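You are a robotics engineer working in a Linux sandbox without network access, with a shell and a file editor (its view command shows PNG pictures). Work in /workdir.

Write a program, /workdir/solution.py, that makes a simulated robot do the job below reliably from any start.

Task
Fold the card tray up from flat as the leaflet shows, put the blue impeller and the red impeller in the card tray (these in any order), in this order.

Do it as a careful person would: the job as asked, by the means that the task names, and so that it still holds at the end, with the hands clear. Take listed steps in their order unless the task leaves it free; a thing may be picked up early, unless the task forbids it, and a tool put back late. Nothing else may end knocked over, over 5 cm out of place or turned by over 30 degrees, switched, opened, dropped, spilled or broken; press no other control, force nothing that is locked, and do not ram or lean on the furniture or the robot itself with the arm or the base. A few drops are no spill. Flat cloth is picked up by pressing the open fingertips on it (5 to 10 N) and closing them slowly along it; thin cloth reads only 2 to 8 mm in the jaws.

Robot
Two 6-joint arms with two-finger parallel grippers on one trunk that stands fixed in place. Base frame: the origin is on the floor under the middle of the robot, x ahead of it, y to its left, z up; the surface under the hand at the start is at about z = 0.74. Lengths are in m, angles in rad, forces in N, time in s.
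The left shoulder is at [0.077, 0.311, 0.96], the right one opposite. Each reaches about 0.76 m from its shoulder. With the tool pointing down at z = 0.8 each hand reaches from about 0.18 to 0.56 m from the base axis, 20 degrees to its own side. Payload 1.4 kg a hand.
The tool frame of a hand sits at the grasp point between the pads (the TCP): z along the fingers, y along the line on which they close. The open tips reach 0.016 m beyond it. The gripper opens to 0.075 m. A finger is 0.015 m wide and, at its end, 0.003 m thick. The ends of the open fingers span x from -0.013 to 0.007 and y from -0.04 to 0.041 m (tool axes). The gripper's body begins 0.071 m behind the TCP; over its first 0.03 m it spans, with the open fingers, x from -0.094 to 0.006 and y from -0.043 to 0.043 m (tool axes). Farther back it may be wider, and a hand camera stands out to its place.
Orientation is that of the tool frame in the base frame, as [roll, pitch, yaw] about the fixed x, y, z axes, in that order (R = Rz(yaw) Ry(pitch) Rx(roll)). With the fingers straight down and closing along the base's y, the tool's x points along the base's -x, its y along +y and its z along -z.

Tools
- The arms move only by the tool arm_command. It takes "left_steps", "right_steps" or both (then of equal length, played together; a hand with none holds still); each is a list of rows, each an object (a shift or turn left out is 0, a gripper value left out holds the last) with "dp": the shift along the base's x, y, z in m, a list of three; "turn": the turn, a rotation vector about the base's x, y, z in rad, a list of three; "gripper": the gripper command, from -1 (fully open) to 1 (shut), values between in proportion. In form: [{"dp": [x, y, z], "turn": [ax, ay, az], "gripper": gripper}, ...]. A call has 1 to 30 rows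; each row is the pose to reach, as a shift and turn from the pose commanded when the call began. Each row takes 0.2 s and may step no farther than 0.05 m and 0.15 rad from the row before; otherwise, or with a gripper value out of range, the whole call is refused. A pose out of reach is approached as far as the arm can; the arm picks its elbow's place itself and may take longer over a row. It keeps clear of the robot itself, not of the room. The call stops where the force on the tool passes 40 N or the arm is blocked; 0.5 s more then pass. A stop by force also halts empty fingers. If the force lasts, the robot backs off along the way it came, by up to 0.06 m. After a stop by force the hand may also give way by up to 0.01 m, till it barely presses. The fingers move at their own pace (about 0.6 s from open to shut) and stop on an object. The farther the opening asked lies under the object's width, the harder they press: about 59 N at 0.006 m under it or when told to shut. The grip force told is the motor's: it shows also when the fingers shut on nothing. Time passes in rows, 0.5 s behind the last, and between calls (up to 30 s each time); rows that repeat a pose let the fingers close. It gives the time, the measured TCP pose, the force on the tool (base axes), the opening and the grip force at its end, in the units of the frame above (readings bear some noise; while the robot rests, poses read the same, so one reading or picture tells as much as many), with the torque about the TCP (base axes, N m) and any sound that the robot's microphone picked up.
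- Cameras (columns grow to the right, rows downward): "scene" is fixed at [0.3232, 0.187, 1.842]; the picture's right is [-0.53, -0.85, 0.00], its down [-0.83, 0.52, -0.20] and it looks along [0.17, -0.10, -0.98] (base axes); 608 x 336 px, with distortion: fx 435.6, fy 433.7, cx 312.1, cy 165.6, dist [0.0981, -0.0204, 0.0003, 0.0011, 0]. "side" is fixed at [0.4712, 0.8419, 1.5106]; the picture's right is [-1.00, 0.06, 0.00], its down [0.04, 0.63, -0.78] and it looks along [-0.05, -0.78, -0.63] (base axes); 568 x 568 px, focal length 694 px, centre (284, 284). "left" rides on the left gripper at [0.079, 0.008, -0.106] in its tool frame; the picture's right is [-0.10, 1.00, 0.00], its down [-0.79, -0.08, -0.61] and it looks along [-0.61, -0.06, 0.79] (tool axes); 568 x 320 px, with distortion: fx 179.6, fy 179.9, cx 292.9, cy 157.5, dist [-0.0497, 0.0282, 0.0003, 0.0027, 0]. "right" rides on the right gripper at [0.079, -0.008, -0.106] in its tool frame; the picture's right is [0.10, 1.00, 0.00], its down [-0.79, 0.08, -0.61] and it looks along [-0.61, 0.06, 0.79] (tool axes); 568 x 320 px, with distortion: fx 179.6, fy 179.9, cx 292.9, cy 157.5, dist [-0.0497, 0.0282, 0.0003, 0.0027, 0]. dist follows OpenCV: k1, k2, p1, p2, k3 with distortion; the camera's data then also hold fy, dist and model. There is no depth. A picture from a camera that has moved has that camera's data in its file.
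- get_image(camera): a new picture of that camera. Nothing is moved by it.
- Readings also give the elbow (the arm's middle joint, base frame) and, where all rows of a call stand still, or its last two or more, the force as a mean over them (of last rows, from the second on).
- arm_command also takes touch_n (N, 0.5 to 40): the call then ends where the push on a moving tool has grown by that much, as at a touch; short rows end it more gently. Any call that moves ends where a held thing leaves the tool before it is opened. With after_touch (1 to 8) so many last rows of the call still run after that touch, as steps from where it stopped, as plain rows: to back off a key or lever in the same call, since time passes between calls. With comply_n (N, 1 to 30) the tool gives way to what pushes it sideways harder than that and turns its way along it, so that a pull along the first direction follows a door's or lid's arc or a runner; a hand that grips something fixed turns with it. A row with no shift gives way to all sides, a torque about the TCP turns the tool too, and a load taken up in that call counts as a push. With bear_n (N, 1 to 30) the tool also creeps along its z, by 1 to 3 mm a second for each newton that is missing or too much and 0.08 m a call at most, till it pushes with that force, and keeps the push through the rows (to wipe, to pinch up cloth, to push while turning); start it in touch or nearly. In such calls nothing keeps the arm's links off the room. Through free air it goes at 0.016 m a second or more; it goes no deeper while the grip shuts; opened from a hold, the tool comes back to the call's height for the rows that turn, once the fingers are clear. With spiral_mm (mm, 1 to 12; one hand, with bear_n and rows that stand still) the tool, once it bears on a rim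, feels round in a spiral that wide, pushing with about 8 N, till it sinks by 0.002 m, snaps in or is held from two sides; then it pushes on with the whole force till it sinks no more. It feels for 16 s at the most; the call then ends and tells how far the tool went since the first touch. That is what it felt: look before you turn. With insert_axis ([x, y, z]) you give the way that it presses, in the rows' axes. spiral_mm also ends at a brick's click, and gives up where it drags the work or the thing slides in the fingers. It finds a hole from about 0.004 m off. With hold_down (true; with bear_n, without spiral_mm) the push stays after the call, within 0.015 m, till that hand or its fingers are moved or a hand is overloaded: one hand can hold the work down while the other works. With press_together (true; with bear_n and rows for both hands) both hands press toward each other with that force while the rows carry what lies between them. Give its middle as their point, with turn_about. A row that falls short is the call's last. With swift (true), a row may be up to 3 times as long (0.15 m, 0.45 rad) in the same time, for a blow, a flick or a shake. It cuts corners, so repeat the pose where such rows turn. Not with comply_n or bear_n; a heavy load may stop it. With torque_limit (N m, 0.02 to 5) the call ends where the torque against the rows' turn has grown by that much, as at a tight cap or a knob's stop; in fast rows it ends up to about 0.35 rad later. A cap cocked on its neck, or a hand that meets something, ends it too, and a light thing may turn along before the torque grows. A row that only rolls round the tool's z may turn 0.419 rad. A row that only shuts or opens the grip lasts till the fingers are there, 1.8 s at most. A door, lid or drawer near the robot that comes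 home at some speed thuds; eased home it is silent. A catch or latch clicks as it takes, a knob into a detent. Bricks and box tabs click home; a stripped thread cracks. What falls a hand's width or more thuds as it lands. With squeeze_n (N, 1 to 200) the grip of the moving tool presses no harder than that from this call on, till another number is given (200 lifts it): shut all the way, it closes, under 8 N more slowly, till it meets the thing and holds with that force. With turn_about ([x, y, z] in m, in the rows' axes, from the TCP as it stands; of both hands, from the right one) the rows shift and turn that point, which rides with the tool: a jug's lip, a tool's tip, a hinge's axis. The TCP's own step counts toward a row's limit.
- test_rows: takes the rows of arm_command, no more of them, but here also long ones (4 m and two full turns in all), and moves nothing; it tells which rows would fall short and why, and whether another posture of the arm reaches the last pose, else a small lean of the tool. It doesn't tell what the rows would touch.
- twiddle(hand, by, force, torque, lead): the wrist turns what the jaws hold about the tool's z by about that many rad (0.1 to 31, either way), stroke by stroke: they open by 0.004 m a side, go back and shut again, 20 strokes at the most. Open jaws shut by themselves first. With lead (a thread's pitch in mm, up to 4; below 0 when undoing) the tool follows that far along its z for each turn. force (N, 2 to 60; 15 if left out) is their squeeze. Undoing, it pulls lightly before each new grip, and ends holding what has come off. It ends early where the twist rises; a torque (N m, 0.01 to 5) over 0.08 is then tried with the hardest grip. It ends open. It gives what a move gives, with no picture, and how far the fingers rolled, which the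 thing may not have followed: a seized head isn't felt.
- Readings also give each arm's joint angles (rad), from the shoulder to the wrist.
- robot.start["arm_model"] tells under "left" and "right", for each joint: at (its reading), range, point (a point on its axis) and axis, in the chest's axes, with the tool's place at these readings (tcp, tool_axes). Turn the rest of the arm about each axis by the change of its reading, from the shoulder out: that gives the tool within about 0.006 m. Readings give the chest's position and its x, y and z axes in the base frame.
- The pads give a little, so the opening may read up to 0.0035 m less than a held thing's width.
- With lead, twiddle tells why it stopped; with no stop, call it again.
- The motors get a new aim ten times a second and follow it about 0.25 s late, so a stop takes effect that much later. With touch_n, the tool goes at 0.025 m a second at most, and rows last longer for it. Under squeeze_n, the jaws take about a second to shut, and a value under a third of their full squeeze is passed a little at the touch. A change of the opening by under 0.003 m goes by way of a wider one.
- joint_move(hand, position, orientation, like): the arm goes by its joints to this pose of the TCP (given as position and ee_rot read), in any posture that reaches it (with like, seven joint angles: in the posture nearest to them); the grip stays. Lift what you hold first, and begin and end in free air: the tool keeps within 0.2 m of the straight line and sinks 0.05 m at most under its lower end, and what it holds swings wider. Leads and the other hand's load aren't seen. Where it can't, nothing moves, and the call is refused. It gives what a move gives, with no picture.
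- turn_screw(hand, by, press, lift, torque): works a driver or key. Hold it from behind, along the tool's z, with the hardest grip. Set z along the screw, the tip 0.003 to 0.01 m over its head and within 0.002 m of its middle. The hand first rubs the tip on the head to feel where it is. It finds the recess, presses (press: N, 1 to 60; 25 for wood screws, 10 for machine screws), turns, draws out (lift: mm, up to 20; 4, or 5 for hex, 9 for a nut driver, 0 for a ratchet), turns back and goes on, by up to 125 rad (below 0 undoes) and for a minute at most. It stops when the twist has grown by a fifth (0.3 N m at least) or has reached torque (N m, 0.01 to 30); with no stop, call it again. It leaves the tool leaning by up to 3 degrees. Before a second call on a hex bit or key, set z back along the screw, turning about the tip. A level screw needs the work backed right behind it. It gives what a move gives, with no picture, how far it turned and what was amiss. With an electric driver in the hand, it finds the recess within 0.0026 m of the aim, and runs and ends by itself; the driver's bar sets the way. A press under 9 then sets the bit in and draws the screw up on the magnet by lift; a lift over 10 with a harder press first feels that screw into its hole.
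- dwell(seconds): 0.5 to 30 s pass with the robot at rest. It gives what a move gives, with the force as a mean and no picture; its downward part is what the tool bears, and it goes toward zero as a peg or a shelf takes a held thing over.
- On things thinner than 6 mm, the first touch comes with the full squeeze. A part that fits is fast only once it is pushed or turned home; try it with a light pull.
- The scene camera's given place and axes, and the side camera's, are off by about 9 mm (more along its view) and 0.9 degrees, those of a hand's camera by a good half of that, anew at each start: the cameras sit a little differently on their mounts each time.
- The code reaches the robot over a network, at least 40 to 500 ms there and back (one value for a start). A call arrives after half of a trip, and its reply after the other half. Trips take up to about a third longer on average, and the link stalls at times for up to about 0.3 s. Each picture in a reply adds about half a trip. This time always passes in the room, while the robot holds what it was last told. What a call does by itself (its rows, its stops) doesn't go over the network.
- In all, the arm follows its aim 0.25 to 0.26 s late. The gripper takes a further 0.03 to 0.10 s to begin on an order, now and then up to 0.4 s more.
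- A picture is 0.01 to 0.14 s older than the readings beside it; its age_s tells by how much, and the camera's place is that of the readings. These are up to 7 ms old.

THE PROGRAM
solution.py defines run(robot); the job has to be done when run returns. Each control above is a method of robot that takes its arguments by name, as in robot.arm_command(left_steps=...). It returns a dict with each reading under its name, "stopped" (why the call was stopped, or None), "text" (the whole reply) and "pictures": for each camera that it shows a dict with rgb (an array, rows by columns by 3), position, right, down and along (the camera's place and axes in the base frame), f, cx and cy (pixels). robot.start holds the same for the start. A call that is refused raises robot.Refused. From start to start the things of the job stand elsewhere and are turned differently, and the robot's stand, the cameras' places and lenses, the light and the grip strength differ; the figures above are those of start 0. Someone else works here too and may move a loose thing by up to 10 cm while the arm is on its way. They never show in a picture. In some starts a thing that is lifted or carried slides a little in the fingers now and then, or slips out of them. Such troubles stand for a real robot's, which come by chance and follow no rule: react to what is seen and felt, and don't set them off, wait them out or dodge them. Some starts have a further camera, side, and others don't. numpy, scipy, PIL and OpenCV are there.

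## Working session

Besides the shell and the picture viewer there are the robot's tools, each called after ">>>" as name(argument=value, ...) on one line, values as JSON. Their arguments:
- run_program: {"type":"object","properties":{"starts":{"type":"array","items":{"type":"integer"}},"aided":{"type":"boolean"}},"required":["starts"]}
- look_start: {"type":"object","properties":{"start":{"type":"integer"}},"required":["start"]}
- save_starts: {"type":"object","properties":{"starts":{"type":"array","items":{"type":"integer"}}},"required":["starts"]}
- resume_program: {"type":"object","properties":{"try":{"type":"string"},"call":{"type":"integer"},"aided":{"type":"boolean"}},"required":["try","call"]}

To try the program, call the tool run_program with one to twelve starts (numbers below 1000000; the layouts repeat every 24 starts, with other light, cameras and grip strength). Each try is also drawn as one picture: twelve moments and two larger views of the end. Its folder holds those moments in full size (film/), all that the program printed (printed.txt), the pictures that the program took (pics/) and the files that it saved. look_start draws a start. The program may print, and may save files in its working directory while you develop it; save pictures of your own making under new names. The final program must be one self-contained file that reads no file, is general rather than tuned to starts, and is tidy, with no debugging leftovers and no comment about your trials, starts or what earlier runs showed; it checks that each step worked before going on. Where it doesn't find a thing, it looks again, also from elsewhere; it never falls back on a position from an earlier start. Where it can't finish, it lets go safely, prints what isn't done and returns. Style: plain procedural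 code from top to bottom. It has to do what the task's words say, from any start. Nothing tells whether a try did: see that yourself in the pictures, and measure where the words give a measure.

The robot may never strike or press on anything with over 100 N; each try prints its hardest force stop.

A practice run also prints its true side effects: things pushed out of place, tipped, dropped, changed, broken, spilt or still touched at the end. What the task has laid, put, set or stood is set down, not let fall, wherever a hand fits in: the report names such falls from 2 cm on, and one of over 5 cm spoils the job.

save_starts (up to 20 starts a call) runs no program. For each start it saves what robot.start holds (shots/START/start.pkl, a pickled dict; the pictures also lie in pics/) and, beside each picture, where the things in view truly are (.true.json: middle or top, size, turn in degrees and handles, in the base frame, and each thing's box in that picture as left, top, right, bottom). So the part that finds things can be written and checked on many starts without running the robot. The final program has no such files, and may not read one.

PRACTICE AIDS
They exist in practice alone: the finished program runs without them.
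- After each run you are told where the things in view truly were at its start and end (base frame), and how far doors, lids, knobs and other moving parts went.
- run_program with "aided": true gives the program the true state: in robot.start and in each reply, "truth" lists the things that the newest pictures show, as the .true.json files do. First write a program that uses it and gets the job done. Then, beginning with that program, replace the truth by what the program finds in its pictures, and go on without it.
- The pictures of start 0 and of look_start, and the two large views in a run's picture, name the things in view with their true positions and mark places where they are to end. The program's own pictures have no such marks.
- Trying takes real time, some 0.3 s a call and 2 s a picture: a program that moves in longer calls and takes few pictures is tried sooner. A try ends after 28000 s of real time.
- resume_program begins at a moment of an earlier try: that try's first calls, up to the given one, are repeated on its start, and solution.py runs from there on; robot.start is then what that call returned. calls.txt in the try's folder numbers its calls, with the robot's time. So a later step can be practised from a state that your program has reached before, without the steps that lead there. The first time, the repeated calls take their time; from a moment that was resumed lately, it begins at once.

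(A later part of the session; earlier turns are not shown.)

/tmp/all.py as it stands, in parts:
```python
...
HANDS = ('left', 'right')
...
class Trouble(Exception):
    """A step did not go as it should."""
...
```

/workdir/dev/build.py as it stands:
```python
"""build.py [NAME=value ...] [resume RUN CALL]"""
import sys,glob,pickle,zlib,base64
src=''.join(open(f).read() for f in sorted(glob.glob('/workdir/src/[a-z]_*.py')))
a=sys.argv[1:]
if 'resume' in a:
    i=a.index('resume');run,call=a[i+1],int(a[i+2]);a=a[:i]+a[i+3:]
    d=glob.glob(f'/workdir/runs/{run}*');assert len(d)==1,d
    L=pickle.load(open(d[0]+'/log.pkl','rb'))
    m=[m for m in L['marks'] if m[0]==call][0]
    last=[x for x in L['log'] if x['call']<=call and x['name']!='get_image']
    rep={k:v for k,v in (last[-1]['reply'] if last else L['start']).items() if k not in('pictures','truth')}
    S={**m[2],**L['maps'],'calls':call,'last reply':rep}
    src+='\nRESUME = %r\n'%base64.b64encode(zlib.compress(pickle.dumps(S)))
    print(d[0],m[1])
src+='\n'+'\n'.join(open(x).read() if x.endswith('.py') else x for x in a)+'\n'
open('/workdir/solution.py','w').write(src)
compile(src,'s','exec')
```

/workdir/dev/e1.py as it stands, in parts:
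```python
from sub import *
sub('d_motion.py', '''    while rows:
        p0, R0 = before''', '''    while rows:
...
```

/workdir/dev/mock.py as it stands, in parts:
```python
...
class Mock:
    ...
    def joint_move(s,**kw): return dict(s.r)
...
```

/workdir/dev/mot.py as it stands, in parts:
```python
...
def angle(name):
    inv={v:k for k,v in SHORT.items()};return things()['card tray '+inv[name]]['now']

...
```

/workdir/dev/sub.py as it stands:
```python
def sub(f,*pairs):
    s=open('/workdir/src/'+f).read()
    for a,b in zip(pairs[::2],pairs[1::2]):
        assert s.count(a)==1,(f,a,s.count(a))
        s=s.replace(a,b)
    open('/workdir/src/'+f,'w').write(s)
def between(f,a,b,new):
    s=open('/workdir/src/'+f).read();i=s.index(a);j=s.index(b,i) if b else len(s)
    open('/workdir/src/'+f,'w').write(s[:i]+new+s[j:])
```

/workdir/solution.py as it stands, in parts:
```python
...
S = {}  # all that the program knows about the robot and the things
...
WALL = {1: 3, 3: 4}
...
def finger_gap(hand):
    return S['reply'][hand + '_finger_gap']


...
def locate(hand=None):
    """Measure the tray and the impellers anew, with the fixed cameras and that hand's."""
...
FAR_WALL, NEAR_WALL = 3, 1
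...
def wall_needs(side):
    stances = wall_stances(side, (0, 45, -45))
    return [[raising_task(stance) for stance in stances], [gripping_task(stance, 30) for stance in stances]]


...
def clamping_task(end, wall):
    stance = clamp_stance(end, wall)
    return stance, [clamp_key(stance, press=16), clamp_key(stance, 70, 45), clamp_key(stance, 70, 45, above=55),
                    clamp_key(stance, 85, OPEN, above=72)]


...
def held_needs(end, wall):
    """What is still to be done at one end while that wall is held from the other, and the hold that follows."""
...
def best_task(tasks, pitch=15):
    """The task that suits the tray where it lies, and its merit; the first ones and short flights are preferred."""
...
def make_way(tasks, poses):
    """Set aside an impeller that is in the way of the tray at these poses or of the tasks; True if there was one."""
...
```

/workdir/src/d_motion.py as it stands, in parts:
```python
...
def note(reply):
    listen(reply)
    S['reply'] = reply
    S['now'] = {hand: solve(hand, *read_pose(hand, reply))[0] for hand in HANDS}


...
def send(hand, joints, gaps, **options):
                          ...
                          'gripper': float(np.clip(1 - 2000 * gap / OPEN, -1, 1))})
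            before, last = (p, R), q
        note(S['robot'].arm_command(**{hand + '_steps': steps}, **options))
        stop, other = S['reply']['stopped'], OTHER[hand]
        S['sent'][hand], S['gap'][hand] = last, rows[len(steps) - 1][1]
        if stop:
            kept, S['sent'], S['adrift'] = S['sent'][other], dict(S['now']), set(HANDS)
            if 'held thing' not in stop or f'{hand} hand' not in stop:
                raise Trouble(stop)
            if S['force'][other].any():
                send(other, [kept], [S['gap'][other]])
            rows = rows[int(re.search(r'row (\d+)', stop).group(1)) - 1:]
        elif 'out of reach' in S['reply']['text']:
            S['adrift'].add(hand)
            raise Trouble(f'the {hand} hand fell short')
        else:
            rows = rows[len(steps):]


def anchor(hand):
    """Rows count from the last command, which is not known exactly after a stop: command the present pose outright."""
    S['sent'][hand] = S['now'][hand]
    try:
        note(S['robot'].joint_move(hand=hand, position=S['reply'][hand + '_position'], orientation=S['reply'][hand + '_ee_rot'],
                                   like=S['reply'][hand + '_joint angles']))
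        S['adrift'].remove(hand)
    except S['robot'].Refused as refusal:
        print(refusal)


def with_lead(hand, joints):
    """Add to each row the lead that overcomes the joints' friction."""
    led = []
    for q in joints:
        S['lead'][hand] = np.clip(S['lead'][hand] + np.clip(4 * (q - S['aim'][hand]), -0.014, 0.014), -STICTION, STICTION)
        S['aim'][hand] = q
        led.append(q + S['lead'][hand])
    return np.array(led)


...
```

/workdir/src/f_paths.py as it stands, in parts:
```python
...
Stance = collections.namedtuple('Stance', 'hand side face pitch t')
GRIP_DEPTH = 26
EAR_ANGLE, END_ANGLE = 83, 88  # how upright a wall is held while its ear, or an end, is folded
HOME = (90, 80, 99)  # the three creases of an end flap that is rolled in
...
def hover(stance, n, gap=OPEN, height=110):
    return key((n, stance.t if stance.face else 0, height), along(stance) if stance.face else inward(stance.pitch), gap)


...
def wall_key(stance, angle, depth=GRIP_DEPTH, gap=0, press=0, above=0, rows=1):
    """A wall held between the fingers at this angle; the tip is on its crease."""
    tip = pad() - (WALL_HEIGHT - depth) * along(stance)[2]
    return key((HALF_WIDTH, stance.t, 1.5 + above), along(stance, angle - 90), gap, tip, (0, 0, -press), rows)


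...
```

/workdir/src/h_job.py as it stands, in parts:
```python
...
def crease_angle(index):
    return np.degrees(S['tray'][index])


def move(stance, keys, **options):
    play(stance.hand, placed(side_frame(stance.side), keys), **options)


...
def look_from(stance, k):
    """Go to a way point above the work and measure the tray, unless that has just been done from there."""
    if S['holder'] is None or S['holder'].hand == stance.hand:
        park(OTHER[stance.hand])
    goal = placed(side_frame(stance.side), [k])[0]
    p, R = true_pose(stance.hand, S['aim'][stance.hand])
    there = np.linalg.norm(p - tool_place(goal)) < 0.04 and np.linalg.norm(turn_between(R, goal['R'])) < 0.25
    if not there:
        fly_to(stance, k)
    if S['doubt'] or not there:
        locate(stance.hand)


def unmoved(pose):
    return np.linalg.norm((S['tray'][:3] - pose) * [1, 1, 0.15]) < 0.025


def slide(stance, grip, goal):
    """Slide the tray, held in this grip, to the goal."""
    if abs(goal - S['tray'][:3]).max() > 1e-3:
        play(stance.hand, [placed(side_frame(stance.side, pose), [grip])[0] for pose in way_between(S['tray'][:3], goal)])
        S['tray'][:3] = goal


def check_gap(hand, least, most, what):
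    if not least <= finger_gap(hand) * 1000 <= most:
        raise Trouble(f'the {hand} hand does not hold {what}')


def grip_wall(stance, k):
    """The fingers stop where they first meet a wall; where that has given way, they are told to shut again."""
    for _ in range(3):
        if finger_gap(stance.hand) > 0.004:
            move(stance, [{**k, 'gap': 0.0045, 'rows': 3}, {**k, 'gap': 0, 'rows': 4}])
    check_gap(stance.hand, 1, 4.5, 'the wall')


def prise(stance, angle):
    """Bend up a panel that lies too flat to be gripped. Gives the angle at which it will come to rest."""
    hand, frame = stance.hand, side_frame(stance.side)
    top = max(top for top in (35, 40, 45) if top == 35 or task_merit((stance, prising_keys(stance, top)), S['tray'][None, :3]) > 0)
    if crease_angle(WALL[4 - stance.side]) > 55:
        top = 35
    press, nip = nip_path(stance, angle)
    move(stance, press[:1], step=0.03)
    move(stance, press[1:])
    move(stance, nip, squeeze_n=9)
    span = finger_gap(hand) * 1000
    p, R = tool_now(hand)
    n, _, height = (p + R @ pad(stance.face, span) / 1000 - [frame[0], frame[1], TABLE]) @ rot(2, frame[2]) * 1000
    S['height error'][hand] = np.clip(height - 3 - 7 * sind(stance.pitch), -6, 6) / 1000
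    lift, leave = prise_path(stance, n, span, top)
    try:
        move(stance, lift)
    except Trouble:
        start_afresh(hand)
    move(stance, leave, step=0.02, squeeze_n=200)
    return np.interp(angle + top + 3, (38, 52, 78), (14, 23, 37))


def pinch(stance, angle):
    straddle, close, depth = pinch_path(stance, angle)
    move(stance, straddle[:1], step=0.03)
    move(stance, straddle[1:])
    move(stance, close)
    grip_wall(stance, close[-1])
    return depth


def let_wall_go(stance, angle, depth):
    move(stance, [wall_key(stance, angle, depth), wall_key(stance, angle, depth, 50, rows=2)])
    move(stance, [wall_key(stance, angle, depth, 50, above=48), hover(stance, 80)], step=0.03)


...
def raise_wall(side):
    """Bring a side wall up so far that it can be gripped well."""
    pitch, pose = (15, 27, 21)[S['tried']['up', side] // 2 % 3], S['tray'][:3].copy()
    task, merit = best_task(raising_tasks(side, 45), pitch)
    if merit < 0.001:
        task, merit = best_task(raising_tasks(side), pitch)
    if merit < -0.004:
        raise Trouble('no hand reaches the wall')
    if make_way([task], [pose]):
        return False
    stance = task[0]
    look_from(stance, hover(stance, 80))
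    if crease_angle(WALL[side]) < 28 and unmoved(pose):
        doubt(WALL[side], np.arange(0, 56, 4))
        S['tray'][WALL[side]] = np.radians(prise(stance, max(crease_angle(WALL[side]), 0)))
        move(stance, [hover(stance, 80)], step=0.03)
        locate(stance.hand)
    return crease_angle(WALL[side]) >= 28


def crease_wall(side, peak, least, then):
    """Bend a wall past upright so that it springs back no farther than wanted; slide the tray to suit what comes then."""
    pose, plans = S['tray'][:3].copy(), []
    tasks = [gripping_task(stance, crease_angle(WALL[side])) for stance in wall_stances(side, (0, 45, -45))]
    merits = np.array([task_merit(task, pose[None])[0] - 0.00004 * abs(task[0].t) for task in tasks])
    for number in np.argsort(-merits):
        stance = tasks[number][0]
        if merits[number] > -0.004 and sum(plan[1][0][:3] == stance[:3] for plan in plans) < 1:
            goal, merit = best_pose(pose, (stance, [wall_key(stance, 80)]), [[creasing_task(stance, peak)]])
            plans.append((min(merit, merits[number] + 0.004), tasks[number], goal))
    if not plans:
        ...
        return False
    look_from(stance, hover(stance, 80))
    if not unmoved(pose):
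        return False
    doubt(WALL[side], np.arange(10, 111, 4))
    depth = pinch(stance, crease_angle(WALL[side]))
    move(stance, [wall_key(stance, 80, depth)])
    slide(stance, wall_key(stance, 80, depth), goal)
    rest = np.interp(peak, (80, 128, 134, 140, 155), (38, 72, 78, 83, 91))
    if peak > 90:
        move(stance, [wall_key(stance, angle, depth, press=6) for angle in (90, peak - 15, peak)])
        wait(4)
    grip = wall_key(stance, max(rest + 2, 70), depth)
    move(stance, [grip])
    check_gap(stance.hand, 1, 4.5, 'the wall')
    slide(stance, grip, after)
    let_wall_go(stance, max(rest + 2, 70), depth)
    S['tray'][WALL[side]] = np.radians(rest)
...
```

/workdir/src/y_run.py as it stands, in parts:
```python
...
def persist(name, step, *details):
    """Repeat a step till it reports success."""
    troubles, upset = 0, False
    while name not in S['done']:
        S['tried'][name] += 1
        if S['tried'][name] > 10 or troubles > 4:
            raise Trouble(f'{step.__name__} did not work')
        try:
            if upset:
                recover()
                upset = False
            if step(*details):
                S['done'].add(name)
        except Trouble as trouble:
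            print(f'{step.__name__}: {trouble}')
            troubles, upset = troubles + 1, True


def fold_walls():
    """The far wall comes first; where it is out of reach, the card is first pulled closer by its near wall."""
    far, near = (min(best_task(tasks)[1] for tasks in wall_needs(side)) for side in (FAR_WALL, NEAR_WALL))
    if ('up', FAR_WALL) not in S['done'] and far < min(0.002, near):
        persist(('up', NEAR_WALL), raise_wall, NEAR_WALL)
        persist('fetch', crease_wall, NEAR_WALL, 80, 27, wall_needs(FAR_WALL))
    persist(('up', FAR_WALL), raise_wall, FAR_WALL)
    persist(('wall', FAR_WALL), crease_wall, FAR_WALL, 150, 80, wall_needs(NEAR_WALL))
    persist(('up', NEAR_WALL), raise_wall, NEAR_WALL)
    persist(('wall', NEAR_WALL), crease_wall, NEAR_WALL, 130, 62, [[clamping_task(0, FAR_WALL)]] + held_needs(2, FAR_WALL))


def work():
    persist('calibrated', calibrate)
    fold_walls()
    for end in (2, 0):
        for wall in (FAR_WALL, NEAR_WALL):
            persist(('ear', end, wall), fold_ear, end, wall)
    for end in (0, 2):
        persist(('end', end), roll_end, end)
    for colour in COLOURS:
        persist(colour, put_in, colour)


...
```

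>>> resume_program(try="055_start15", call=74, aided=true)

```text
start 15: the program ran to its end; ended at 237 s after 57 calls; force stops 0; side effects: none; picture: runs/058_start15/film.png
truly, at the start (base frame, m): card tray middle [0.442, -0.092, 0.741], turned -93.0 degrees; blue impeller middle [0.607, -0.235, 0.763], turned -73.0 degrees; card tray inside top [0.446, -0.092, 0.743], turned -93.0 degrees; red impeller middle [0.328, 0.302, 0.763], turned 150.0 degrees; card tray left front ear middle [0.359, 0.034, 0.741], turned to 0.0 degrees (shut 90.0, open 0.0); card tray right front ear middle [0.347, -0.21, 0.741], turned to 0.0 degrees (shut 90.0, open 0.0); card tray front wall middle [0.352, -0.088, 0.741], turned to 0.0 degrees (shut 90.0, open 0.0); card tray left wall top middle [0.45, 0.068, 0.741], turned to 0.0 degrees (shut 90.0, open 0.0); card tray left outer wall middle [0.448, 0.035, 0.741], turned to 0.0 degrees (shut 90.0, open 0.0); card tray left inner wall middle [0.451, 0.1, 0.741], turned to 0.0 degrees (shut 90.0, open 0.0); card tray right outer wall middle [0.436, -0.219, 0.741], turned to 0.0 degrees (shut 90.0, open 0.0); card tray right wall top middle [0.435, -0.252, 0.741], turned to 0.0 degrees (shut 90.0, open 0.0); card tray right inner wall middle [0.433, -0.283, 0.741], turned to 0.0 degrees (shut 90.0, open 0.0); card tray left back ear middle [0.537, 0.026, 0.741], turned to 0.0 degrees (shut 90.0, open 0.0); card tray right back ear middle [0.526, -0.218, 0.741], turned to 0.0 degrees (shut 90.0, open 0.0); card tray back wall middle [0.533, -0.096, 0.741], turned to 0.0 degrees (shut 90.0, open 0.0)
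truly, at the end (base frame, m): card tray middle [0.449, -0.099, 0.742], turned -94.0 degrees; blue impeller middle [0.609, -0.236, 0.763], turned -73.0 degrees; card tray inside top [0.453, -0.099, 0.743], turned -94.0 degrees; red impeller middle [0.328, 0.302, 0.763], turned 150.0 degrees; card tray front wall middle [0.366, -0.093, 0.76], turned to 40.2 degrees (shut 90.0, open 0.0); card tray right front ear middle [0.359, -0.216, 0.759], turned to 0.0 degrees (shut 90.0, open 0.0); card tray left front ear middle [0.375, 0.028, 0.759], turned to -0.0 degrees (shut 90.0, open 0.0); card tray right outer wall middle [0.441, -0.226, 0.742], turned to 0.0 degrees (shut 90.0, open 0.0); card tray left outer wall middle [0.458, 0.028, 0.742], turned to 0.1 degrees (shut 90.0, open 0.0); card tray right wall top middle [0.439, -0.258, 0.742], turned to 0.0 degrees (shut 90.0, open 0.0); card tray back wall middle [0.54, -0.105, 0.742], turned to 0.7 degrees (shut 90.0, open 0.0); card tray left wall top middle [0.46, 0.061, 0.742], turned to -0.0 degrees (shut 90.0, open 0.0); card tray right inner wall middle [0.437, -0.29, 0.742], turned to -0.0 degrees (shut 90.0, open 0.0); card tray right back ear middle [0.53, -0.227, 0.742], turned to 0.6 degrees (shut 90.0, open 0.0); card tray left inner wall middle [0.462, 0.092, 0.742], turned to -0.0 degrees (shut 90.0, open 0.0); card tray left back ear middle [0.546, 0.017, 0.742], turned to 0.7 degrees (shut 90.0, open 0.0)
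truly, parts that move: card tray left front ear turns from 90 (shut) to 0 (open) degrees: 0 at the start, 0 to 0 on the way, -0 at the end; card tray right front ear turns from 90 (shut) to 0 (open) degrees: 0 at the start, 0 to 0.1 on the way, 0 at the end; card tray front wall turns from 90 (shut) to 0 (open) degrees: 0 at the start, 0 to 72.2 on the way, 40.2 at the end; card tray left wall top turns from 90 (shut) to 0 (open) degrees: 0 at the start, 0 to 0 on the way, -0 at the end; card tray left outer wall turns from 90 (shut) to 0 (open) degrees: 0 at the start, 0 to 0.9 on the way, 0.1 at the end; card tray left inner wall turns from 90 (shut) to 0 (open) degrees: 0 at the start, 0 to 0 on the way, -0 at the end; card tray right outer wall turns from 90 (shut) to 0 (open) degrees: 0 at the start, -0.1 to 0.2 on the way, 0 at the end; card tray right wall top turns from 90 (shut) to 0 (open) degrees: 0 at the start, 0 to 0 on the way, 0 at the end
plain gap 6.2/12 @445,-95,84.7 W 53/0 E0 0/0 E2 0/0 F0 0/0/0 F2 0/0/0
   then gap 2.3/35
direct gap 2.1/58 @466,-93,86.2 W 63/1 E0 0/1 E2 0/0 F0 1/0/0 F2 0/0/0
sq gap 2.3/36 @459,-99,85.0 W 66/1 E0 0/1 E2 0/0 F0 0/0/0 F2 0/0/0
sq direct gap 2.3/35 @453,-102,85.3 W 68/1 E0 0/0 E2 0/0 F0 0/0/0 F2 0/0/0
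late gap 4.9/7 @454,-105,83.3 W 64/1 E0 0/0 E2 0/0 F0 0/0/0 F2 0/0/0
   then gap 2.3/36
plain gap 2.1/58 @451,-103,85.3 W 71/1 E0 0/0 E2 0/0 F0 0/0/0 F2 0/0/0
direct gap 2.1/58 @457,-100,85.3 W 70/1 E0 0/1 E2 0/0 F0 1/0/0 F2 0/0/0
sq gap 2.3/35 @452,-99,84.5 W 72/1 E0 0/1 E2 1/0 F0 0/0/0 F2 0/0/0
t 236 2 {('up', 1): 2}
```

```bash
cd /workdir/dev; grep -c "held thing" ../runs/058_start15/trace.txt; grep -B1 -A1 "held thing" ../runs/058_start15/trace.txt | cut -c1-120 | head -20; cat > e2.py <<'EOF'
from sub import *
between('h_job.py', 'def grip_wall(', 'def prise(', '''def grip_wall(stance, k):
    """Shut fingers stop where they first meet a wall; with a set squeeze they follow it as it gives way."""
    for _ in range(2):
        if finger_gap(stance.hand) > 0.004:
            move(stance, [{**k, 'rows': 4}], squeeze_n=45)
    check_gap(stance.hand, 1, 4.5, 'the wall')


''')
sub('h_job.py', '''    move(stance, close)
''', '''    move(stance, close, squeeze_n=45)
''',
'''    move(stance, [wall_key(stance, angle, depth), wall_key(stance, angle, depth, 50, rows=2)])
''', '''    move(stance, [wall_key(stance, angle, depth), wall_key(stance, angle, depth, 50, rows=2)], squeeze_n=200)
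''',
'''    """Bring a side wall up so far that it can be gripped well."""
    pitch, pose = (15, 27, 21)[S['tried']['up', side] // 2 % 3], S['tray'][:3].copy()
''', '''    """Prise a side wall up some way."""
    S['tried']['prise', side] += 1
    pitch, pose = (15, 27, 21)[S['tried']['prise', side] // 2 % 3], S['tray'][:3].copy()
''',
'''    if make_way([task], [pose]):
        return False
    stance = task[0]
    look_from(stance, hover(stance, 80))
    if crease_angle(WALL[side]) < 28 and unmoved(pose):
''', '''    if make_way([task], [pose]):
        return
    stance = task[0]
    look_from(stance, hover(stance, 80))
    if crease_angle(WALL[side]) < GRIP_ANGLE and unmoved(pose):
''',
'''        locate(stance.hand)
    return crease_angle(WALL[side]) >= 28
''', '''        locate(stance.hand)
''',
'''def crease_wall(side, peak, least, then):
    """Bend a wall past upright so that it springs back no farther than wanted; slide the tray to suit what comes then."""
''', '''def crease_wall(side, peak, then):
    """Grip a wall, bend it to the peak angle and slide the tray to suit what comes then; False if it did not come to that."""
''',
'''    rest = np.interp(peak, (80, 128, 134, 140, 155), (38, 72, 78, 83, 91))
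''', '''    rest = max(np.interp(peak, (80, 128, 134, 140, 155), (38, 72, 78, 83, 91)), crease_angle(WALL[side]))
''',
'''    locate(stance.hand)
    return crease_angle(WALL[side]) >= least
''', '''    locate(stance.hand)
    return True


def wall_reach(side):
    """How well the hands get at a wall where the tray lies."""
    needs = wall_needs(side)
    return min(best_task(tasks)[1] for tasks in (needs if crease_angle(WALL[side]) < GRIP_ANGLE else needs[1:]))


def fold_wall(side, peak, least, then):
    """Take a side wall a step on, till it rests at the least angle. Where it is out of reach, the card is slid by the other one."""
    other, reach = 4 - side, wall_reach(side)
    wanted = -0.004 if S['tried']['slid', side] or S['tried']['prise', side] or side == NEAR_WALL else 0.002
    if reach < wanted and reach < wall_reach(other):
        if crease_angle(WALL[other]) < GRIP_ANGLE:
            raise_wall(other)
        else:
            S['tried']['slid', side] += crease_wall(other, 80, wall_needs(side))
    elif crease_angle(WALL[side]) < GRIP_ANGLE:
        raise_wall(side)
    else:
        return crease_wall(side, peak, then) and crease_angle(WALL[side]) >= least
    return False
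''')
sub('f_paths.py', '''GRIP_DEPTH = 26
''', '''GRIP_DEPTH, GRIP_ANGLE = 26, 28  # how deep a wall is gripped, and from what slope on
''')
between('y_run.py', 'def fold_walls():', 'def work():', '')
sub('y_run.py', '''    fold_walls()
''', '''    persist(('wall', FAR_WALL), fold_wall, FAR_WALL, 150, 80, wall_needs(NEAR_WALL))
    persist(('wall', NEAR_WALL), fold_wall, NEAR_WALL, 130, 62, [[clamping_task(0, FAR_WALL)]] + held_needs(2, FAR_WALL))
''', '''S['tried'][name] > 10 or troubles > 4''', '''S['tried'][name] > 24 or troubles > 5''',
'''        except Trouble as trouble:
            print(f'{step.__name__}''', '''        except (Trouble, S['robot'].Refused) as trouble:
            print(f'{step.__name__}''')
EOF
python3 e2.py; cd ..; python3 dev/build.py; python3 -c "
import ast;ast.parse(open('/workdir/solution.py').read())"; cat dev/plan_all.sh; ls dev
```

```text
1
#112 t202 r move to [  0 106  37] err [-1  1 -2] F [0 0 1] gap 46.0/0 @454,-102,85.3 W 38/1 E0 0/0 E2 0/0 F0 0/0/0 F2 0/
   ** ['stopped in row 6 (right hand): the held thing left the tool; the commanded pose is now the measured one']
#115 t207 r move to [ 0 82 56] err [-1  2  1] F [ 1 -1 -7] gap 2.1/58 @451,-103,85.3 W 71/1 E0 0/0 E2 0/0 F0 0/0/0 F2 0/
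cd /workdir
(python3 dev/t_plan.py 0 1 2 3 4 5 6 7 8 9 10 11 > /tmp/p1.txt 2>&1 &  python3 dev/t_plan.py 12 13 14 15 16 17 18 19 20 21 22 23 > /tmp/p2.txt 2>&1; wait); cat /tmp/p1.txt /tmp/p2.txt | cut -c1-${1:-24} | head -40
an1.py
an2.py
an3.py
base.py
build.py
cal1.py
cal2.py
e1.py
e10.py
e11.py
e12.py
e13.py
e14.py
e15.py
e2.py
e3.py
e4.py
e5.py
e6.py
e7.py
e8.py
e9.py
fl.sh
fr.py
fr2.py
job_cal.py
job_drag.py
k0.py
kin.py
load.py
looks.py
mk.py
mock.py
mot.py
p1.py
pics.py
plan_all.sh
rect.py
sk.py
steps.sh
sub.py
t_blob.py
t_close.py
t_fing.py
t_fing2.py
t_grip.py
t_imp.py
t_imp2.py
t_map.py
t_plan.py
t_prise.py
t_show.py
t_stop.py
t_track.py
t_track2.py
t_track3.py
t_views.py
topdown.py
tr.sh
trace.txt
vis0.py
x1.py
x10.py
x2.py
x3.py
x4.py
x5.py
x6.py
x7.py
x8.py
x9.py
```

```bash
cd /workdir/dev; cat > e3.py <<'EOF'
from sub import *
between('d_motion.py', 'def anchor(hand):', 'def with_lead', '''def anchor(hand):
    """Rows count from the last command, which is not known exactly after a stop: command the present pose outright."""
    reply, S['sent'][hand] = S['reply'], S['now'][hand]
    try:
        note(S['robot'].joint_move(hand=hand, position=reply[hand + '_position'], orientation=reply[hand + '_ee_rot'],
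                                   like=reply[hand + '_joint angles']))
    except S['robot'].Refused:
        return
    if S['reply']['stopped']:
        S['sent'], S['adrift'] = dict(S['now']), set(HANDS)
    S['adrift'].discard(hand)


''')
sub('d_motion.py', '''                raise Trouble(stop)
''', '''                raise Trouble(stop)
            anchor(hand)
''')
EOF
python3 e3.py; cat mock.py | head -80; cat t_plan.py | head -70
```

```text
"""kinematic mock: checks the code paths only"""
import pickle,sys,numpy as np
from scipy.spatial.transform import Rotation as Rot
class Refused(Exception):pass
class Mock:
    Refused=Refused
    def __init__(s,n):
        s.start=pickle.load(open(f'/workdir/shots/{n}/start.pkl','rb'));s.r={k:v for k,v in s.start.items() if k!='pictures'};s.r['text']='';s.rows=0
    def arm_command(s,**kw):
        for h in('left','right'):
            if h+'_steps' in kw:
                st=kw[h+'_steps'];assert 1<=len(st)<=30;a=np.zeros(3);b=Rot.identity()
                for x in st:
                    assert np.linalg.norm(np.array(x['dp'])-a)<=0.05 and (Rot.from_rotvec(x['turn'])*b.inv()).magnitude()<=0.15
                    a=np.array(x['dp']);b=Rot.from_rotvec(x['turn'])
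                s.r[h+'_position']=list(np.array(s.r[h+'_position'])+a);s.r[h+'_ee_rot']=list((b*Rot.from_euler('xyz',s.r[h+'_ee_rot'])).as_euler('xyz'))
                s.r[h+'_finger_gap']=(1-st[-1]['gripper'])*0.0375;s.r['clock']+=0.2*len(st)+0.8
        return dict(s.r)
    def joint_move(s,**kw): return dict(s.r)
    def dwell(s,seconds): s.r['clock']+=seconds+0.3;return dict(s.r)
    def get_image(s,camera): s.r['clock']+=0.4;return dict(s.r)|{'pictures':{camera:s.start['pictures'][camera]}}
from load import *
import traceback,os
load(globals())
V='-v' in sys.argv
def locate(hand=None): S['doubt']=[]
def check_gap(*a): pass
def holds_stem(h): return True
def find_ok(view,colour,near,within): return (S['impeller'][colour],1)
def calibrate():
    for h in HANDS:park(h)
    v=look('scene');import pickle
    for h in HANDS:S['now'][h]=solve(h,*read_pose(h,S['robot'].start))[0]
    v=look('scene');S['tray']=find_blank(v)
    tr={}
    for f in glob.glob(f'/workdir/shots/{n}/pics/*.true.json'):
        for x in json.load(open(f))['things']: tr[x['name']]=x
    S['error']['scene'][:2]=tr['card tray']['centre'][:2]-S['tray'][:2]
    v=look('scene');S['tray']=find_blank(v);survey(v);note(S['robot'].r)
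    off=S['tray'][:2]-tr['card tray']['centre'][:2]
    for c in COLOURS:
        if c+' impeller' in tr:S['impeller'][c]=np.r_[tr[c+' impeller']['centre'][:2]+off,TABLE]
    # the arms hide parts of the table in start pictures: extend the hull
    real=S['inside']
    e=np.r_[-1,1]/2**.5 if fam[n] else np.r_[-1.,0]
    pts=MAP_POINTS[real>0][:,:2];lim=(pts@e).max()
    S['inside']=np.minimum(lim-MAP_POINTS[...,:2]@e,MAP_POINTS[...,:2]@(np.r_[1,1]/2**.5 if fam[n] else np.r_[0,1.])+(0.17 if fam[n] else 0.42))
    cl=np.zeros(real.shape,np.uint8)
    if 'new disc' in tr: cl|=np.linalg.norm(MAP_POINTS[...,:2]-tr['new disc']['centre'][:2],axis=-1)<0.03
    if 'scrap tray' in tr: cl|=np.linalg.norm(MAP_POINTS[...,:2]-tr['scrap tray']['centre'][:2],axis=-1)<0.08
    S['clutter']=depth_in(1-cl) if cl.any() else np.ones(real.shape)
    globals()['find_impeller']=find_ok
    return True
fam={i:i not in(1,4,6,10,12,15,16) for i in range(24)}
real_find=find_impeller
_bp=best_pose
def best_pose(start,grip,needs):
    r=_bp(start,grip,needs);OUT.append('%s%d:%d,%d,%d/%d'%(grip[0].hand[0],grip[0].face,r[0][0]*1000,r[0][1]*1000,np.degrees(r[0][2]),r[1]*1000));return r
_sa=set_aside
def set_aside(c,a):
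    p=S['impeller'][c].copy();_sa(c,a);OUT.append('ASIDE %s %s>%s'%(c,np.round(p[:2],2),np.round(S['impeller'][c][:2],2)))
_bt=best_task
def best_task(t,*a):
    r=_bt(t,*a)
    if r[1]<0.002:OUT.append('low%d:%d'%(r[0][0].side,r[1]*1000))
    return r
_mv=move
def move(stance,keys,**kw):
    _mv(stance,keys,**kw)
    if keys[-1]['gap']==0 and stance.side in(0,2):S['reply'][stance.hand+'_finger_gap']=S['robot'].r[stance.hand+'_finger_gap']=0.008 if stance.face else 0.002
    S['clicks']=2
def put_in(c,_p=put_in):
    try: return _p(c) or (c not in S['impeller'])
    finally:
        if c not in S['impeller']: S['impeller'][c]=np.r_[S['tray'][:2]+0.03*rot(2,S['tray'][2])[:2,0],TABLE]
for n in [int(a) for a in sys.argv[1:] if a!='-v']:
    find_impeller=real_find;OUT=[];m=Mock(n);t0=time.time()
    try: run(m)
    except Exception: print(traceback.format_exc()[-300:]); break
    print(n,'t',round(m.r['clock']),'cpu %.0f'%(time.time()-t0),len(S['done']),' '.join(OUT),flush=True)
```

```bash
cd /workdir; python3 dev/build.py; rm -rf bak/src_059; cp -r src bak/src_059; df -h /workdir | tail -1; du -sh runs
```

```text
/dev/vda        252G  6.9G   75G   9% /
4.8G	runs
```

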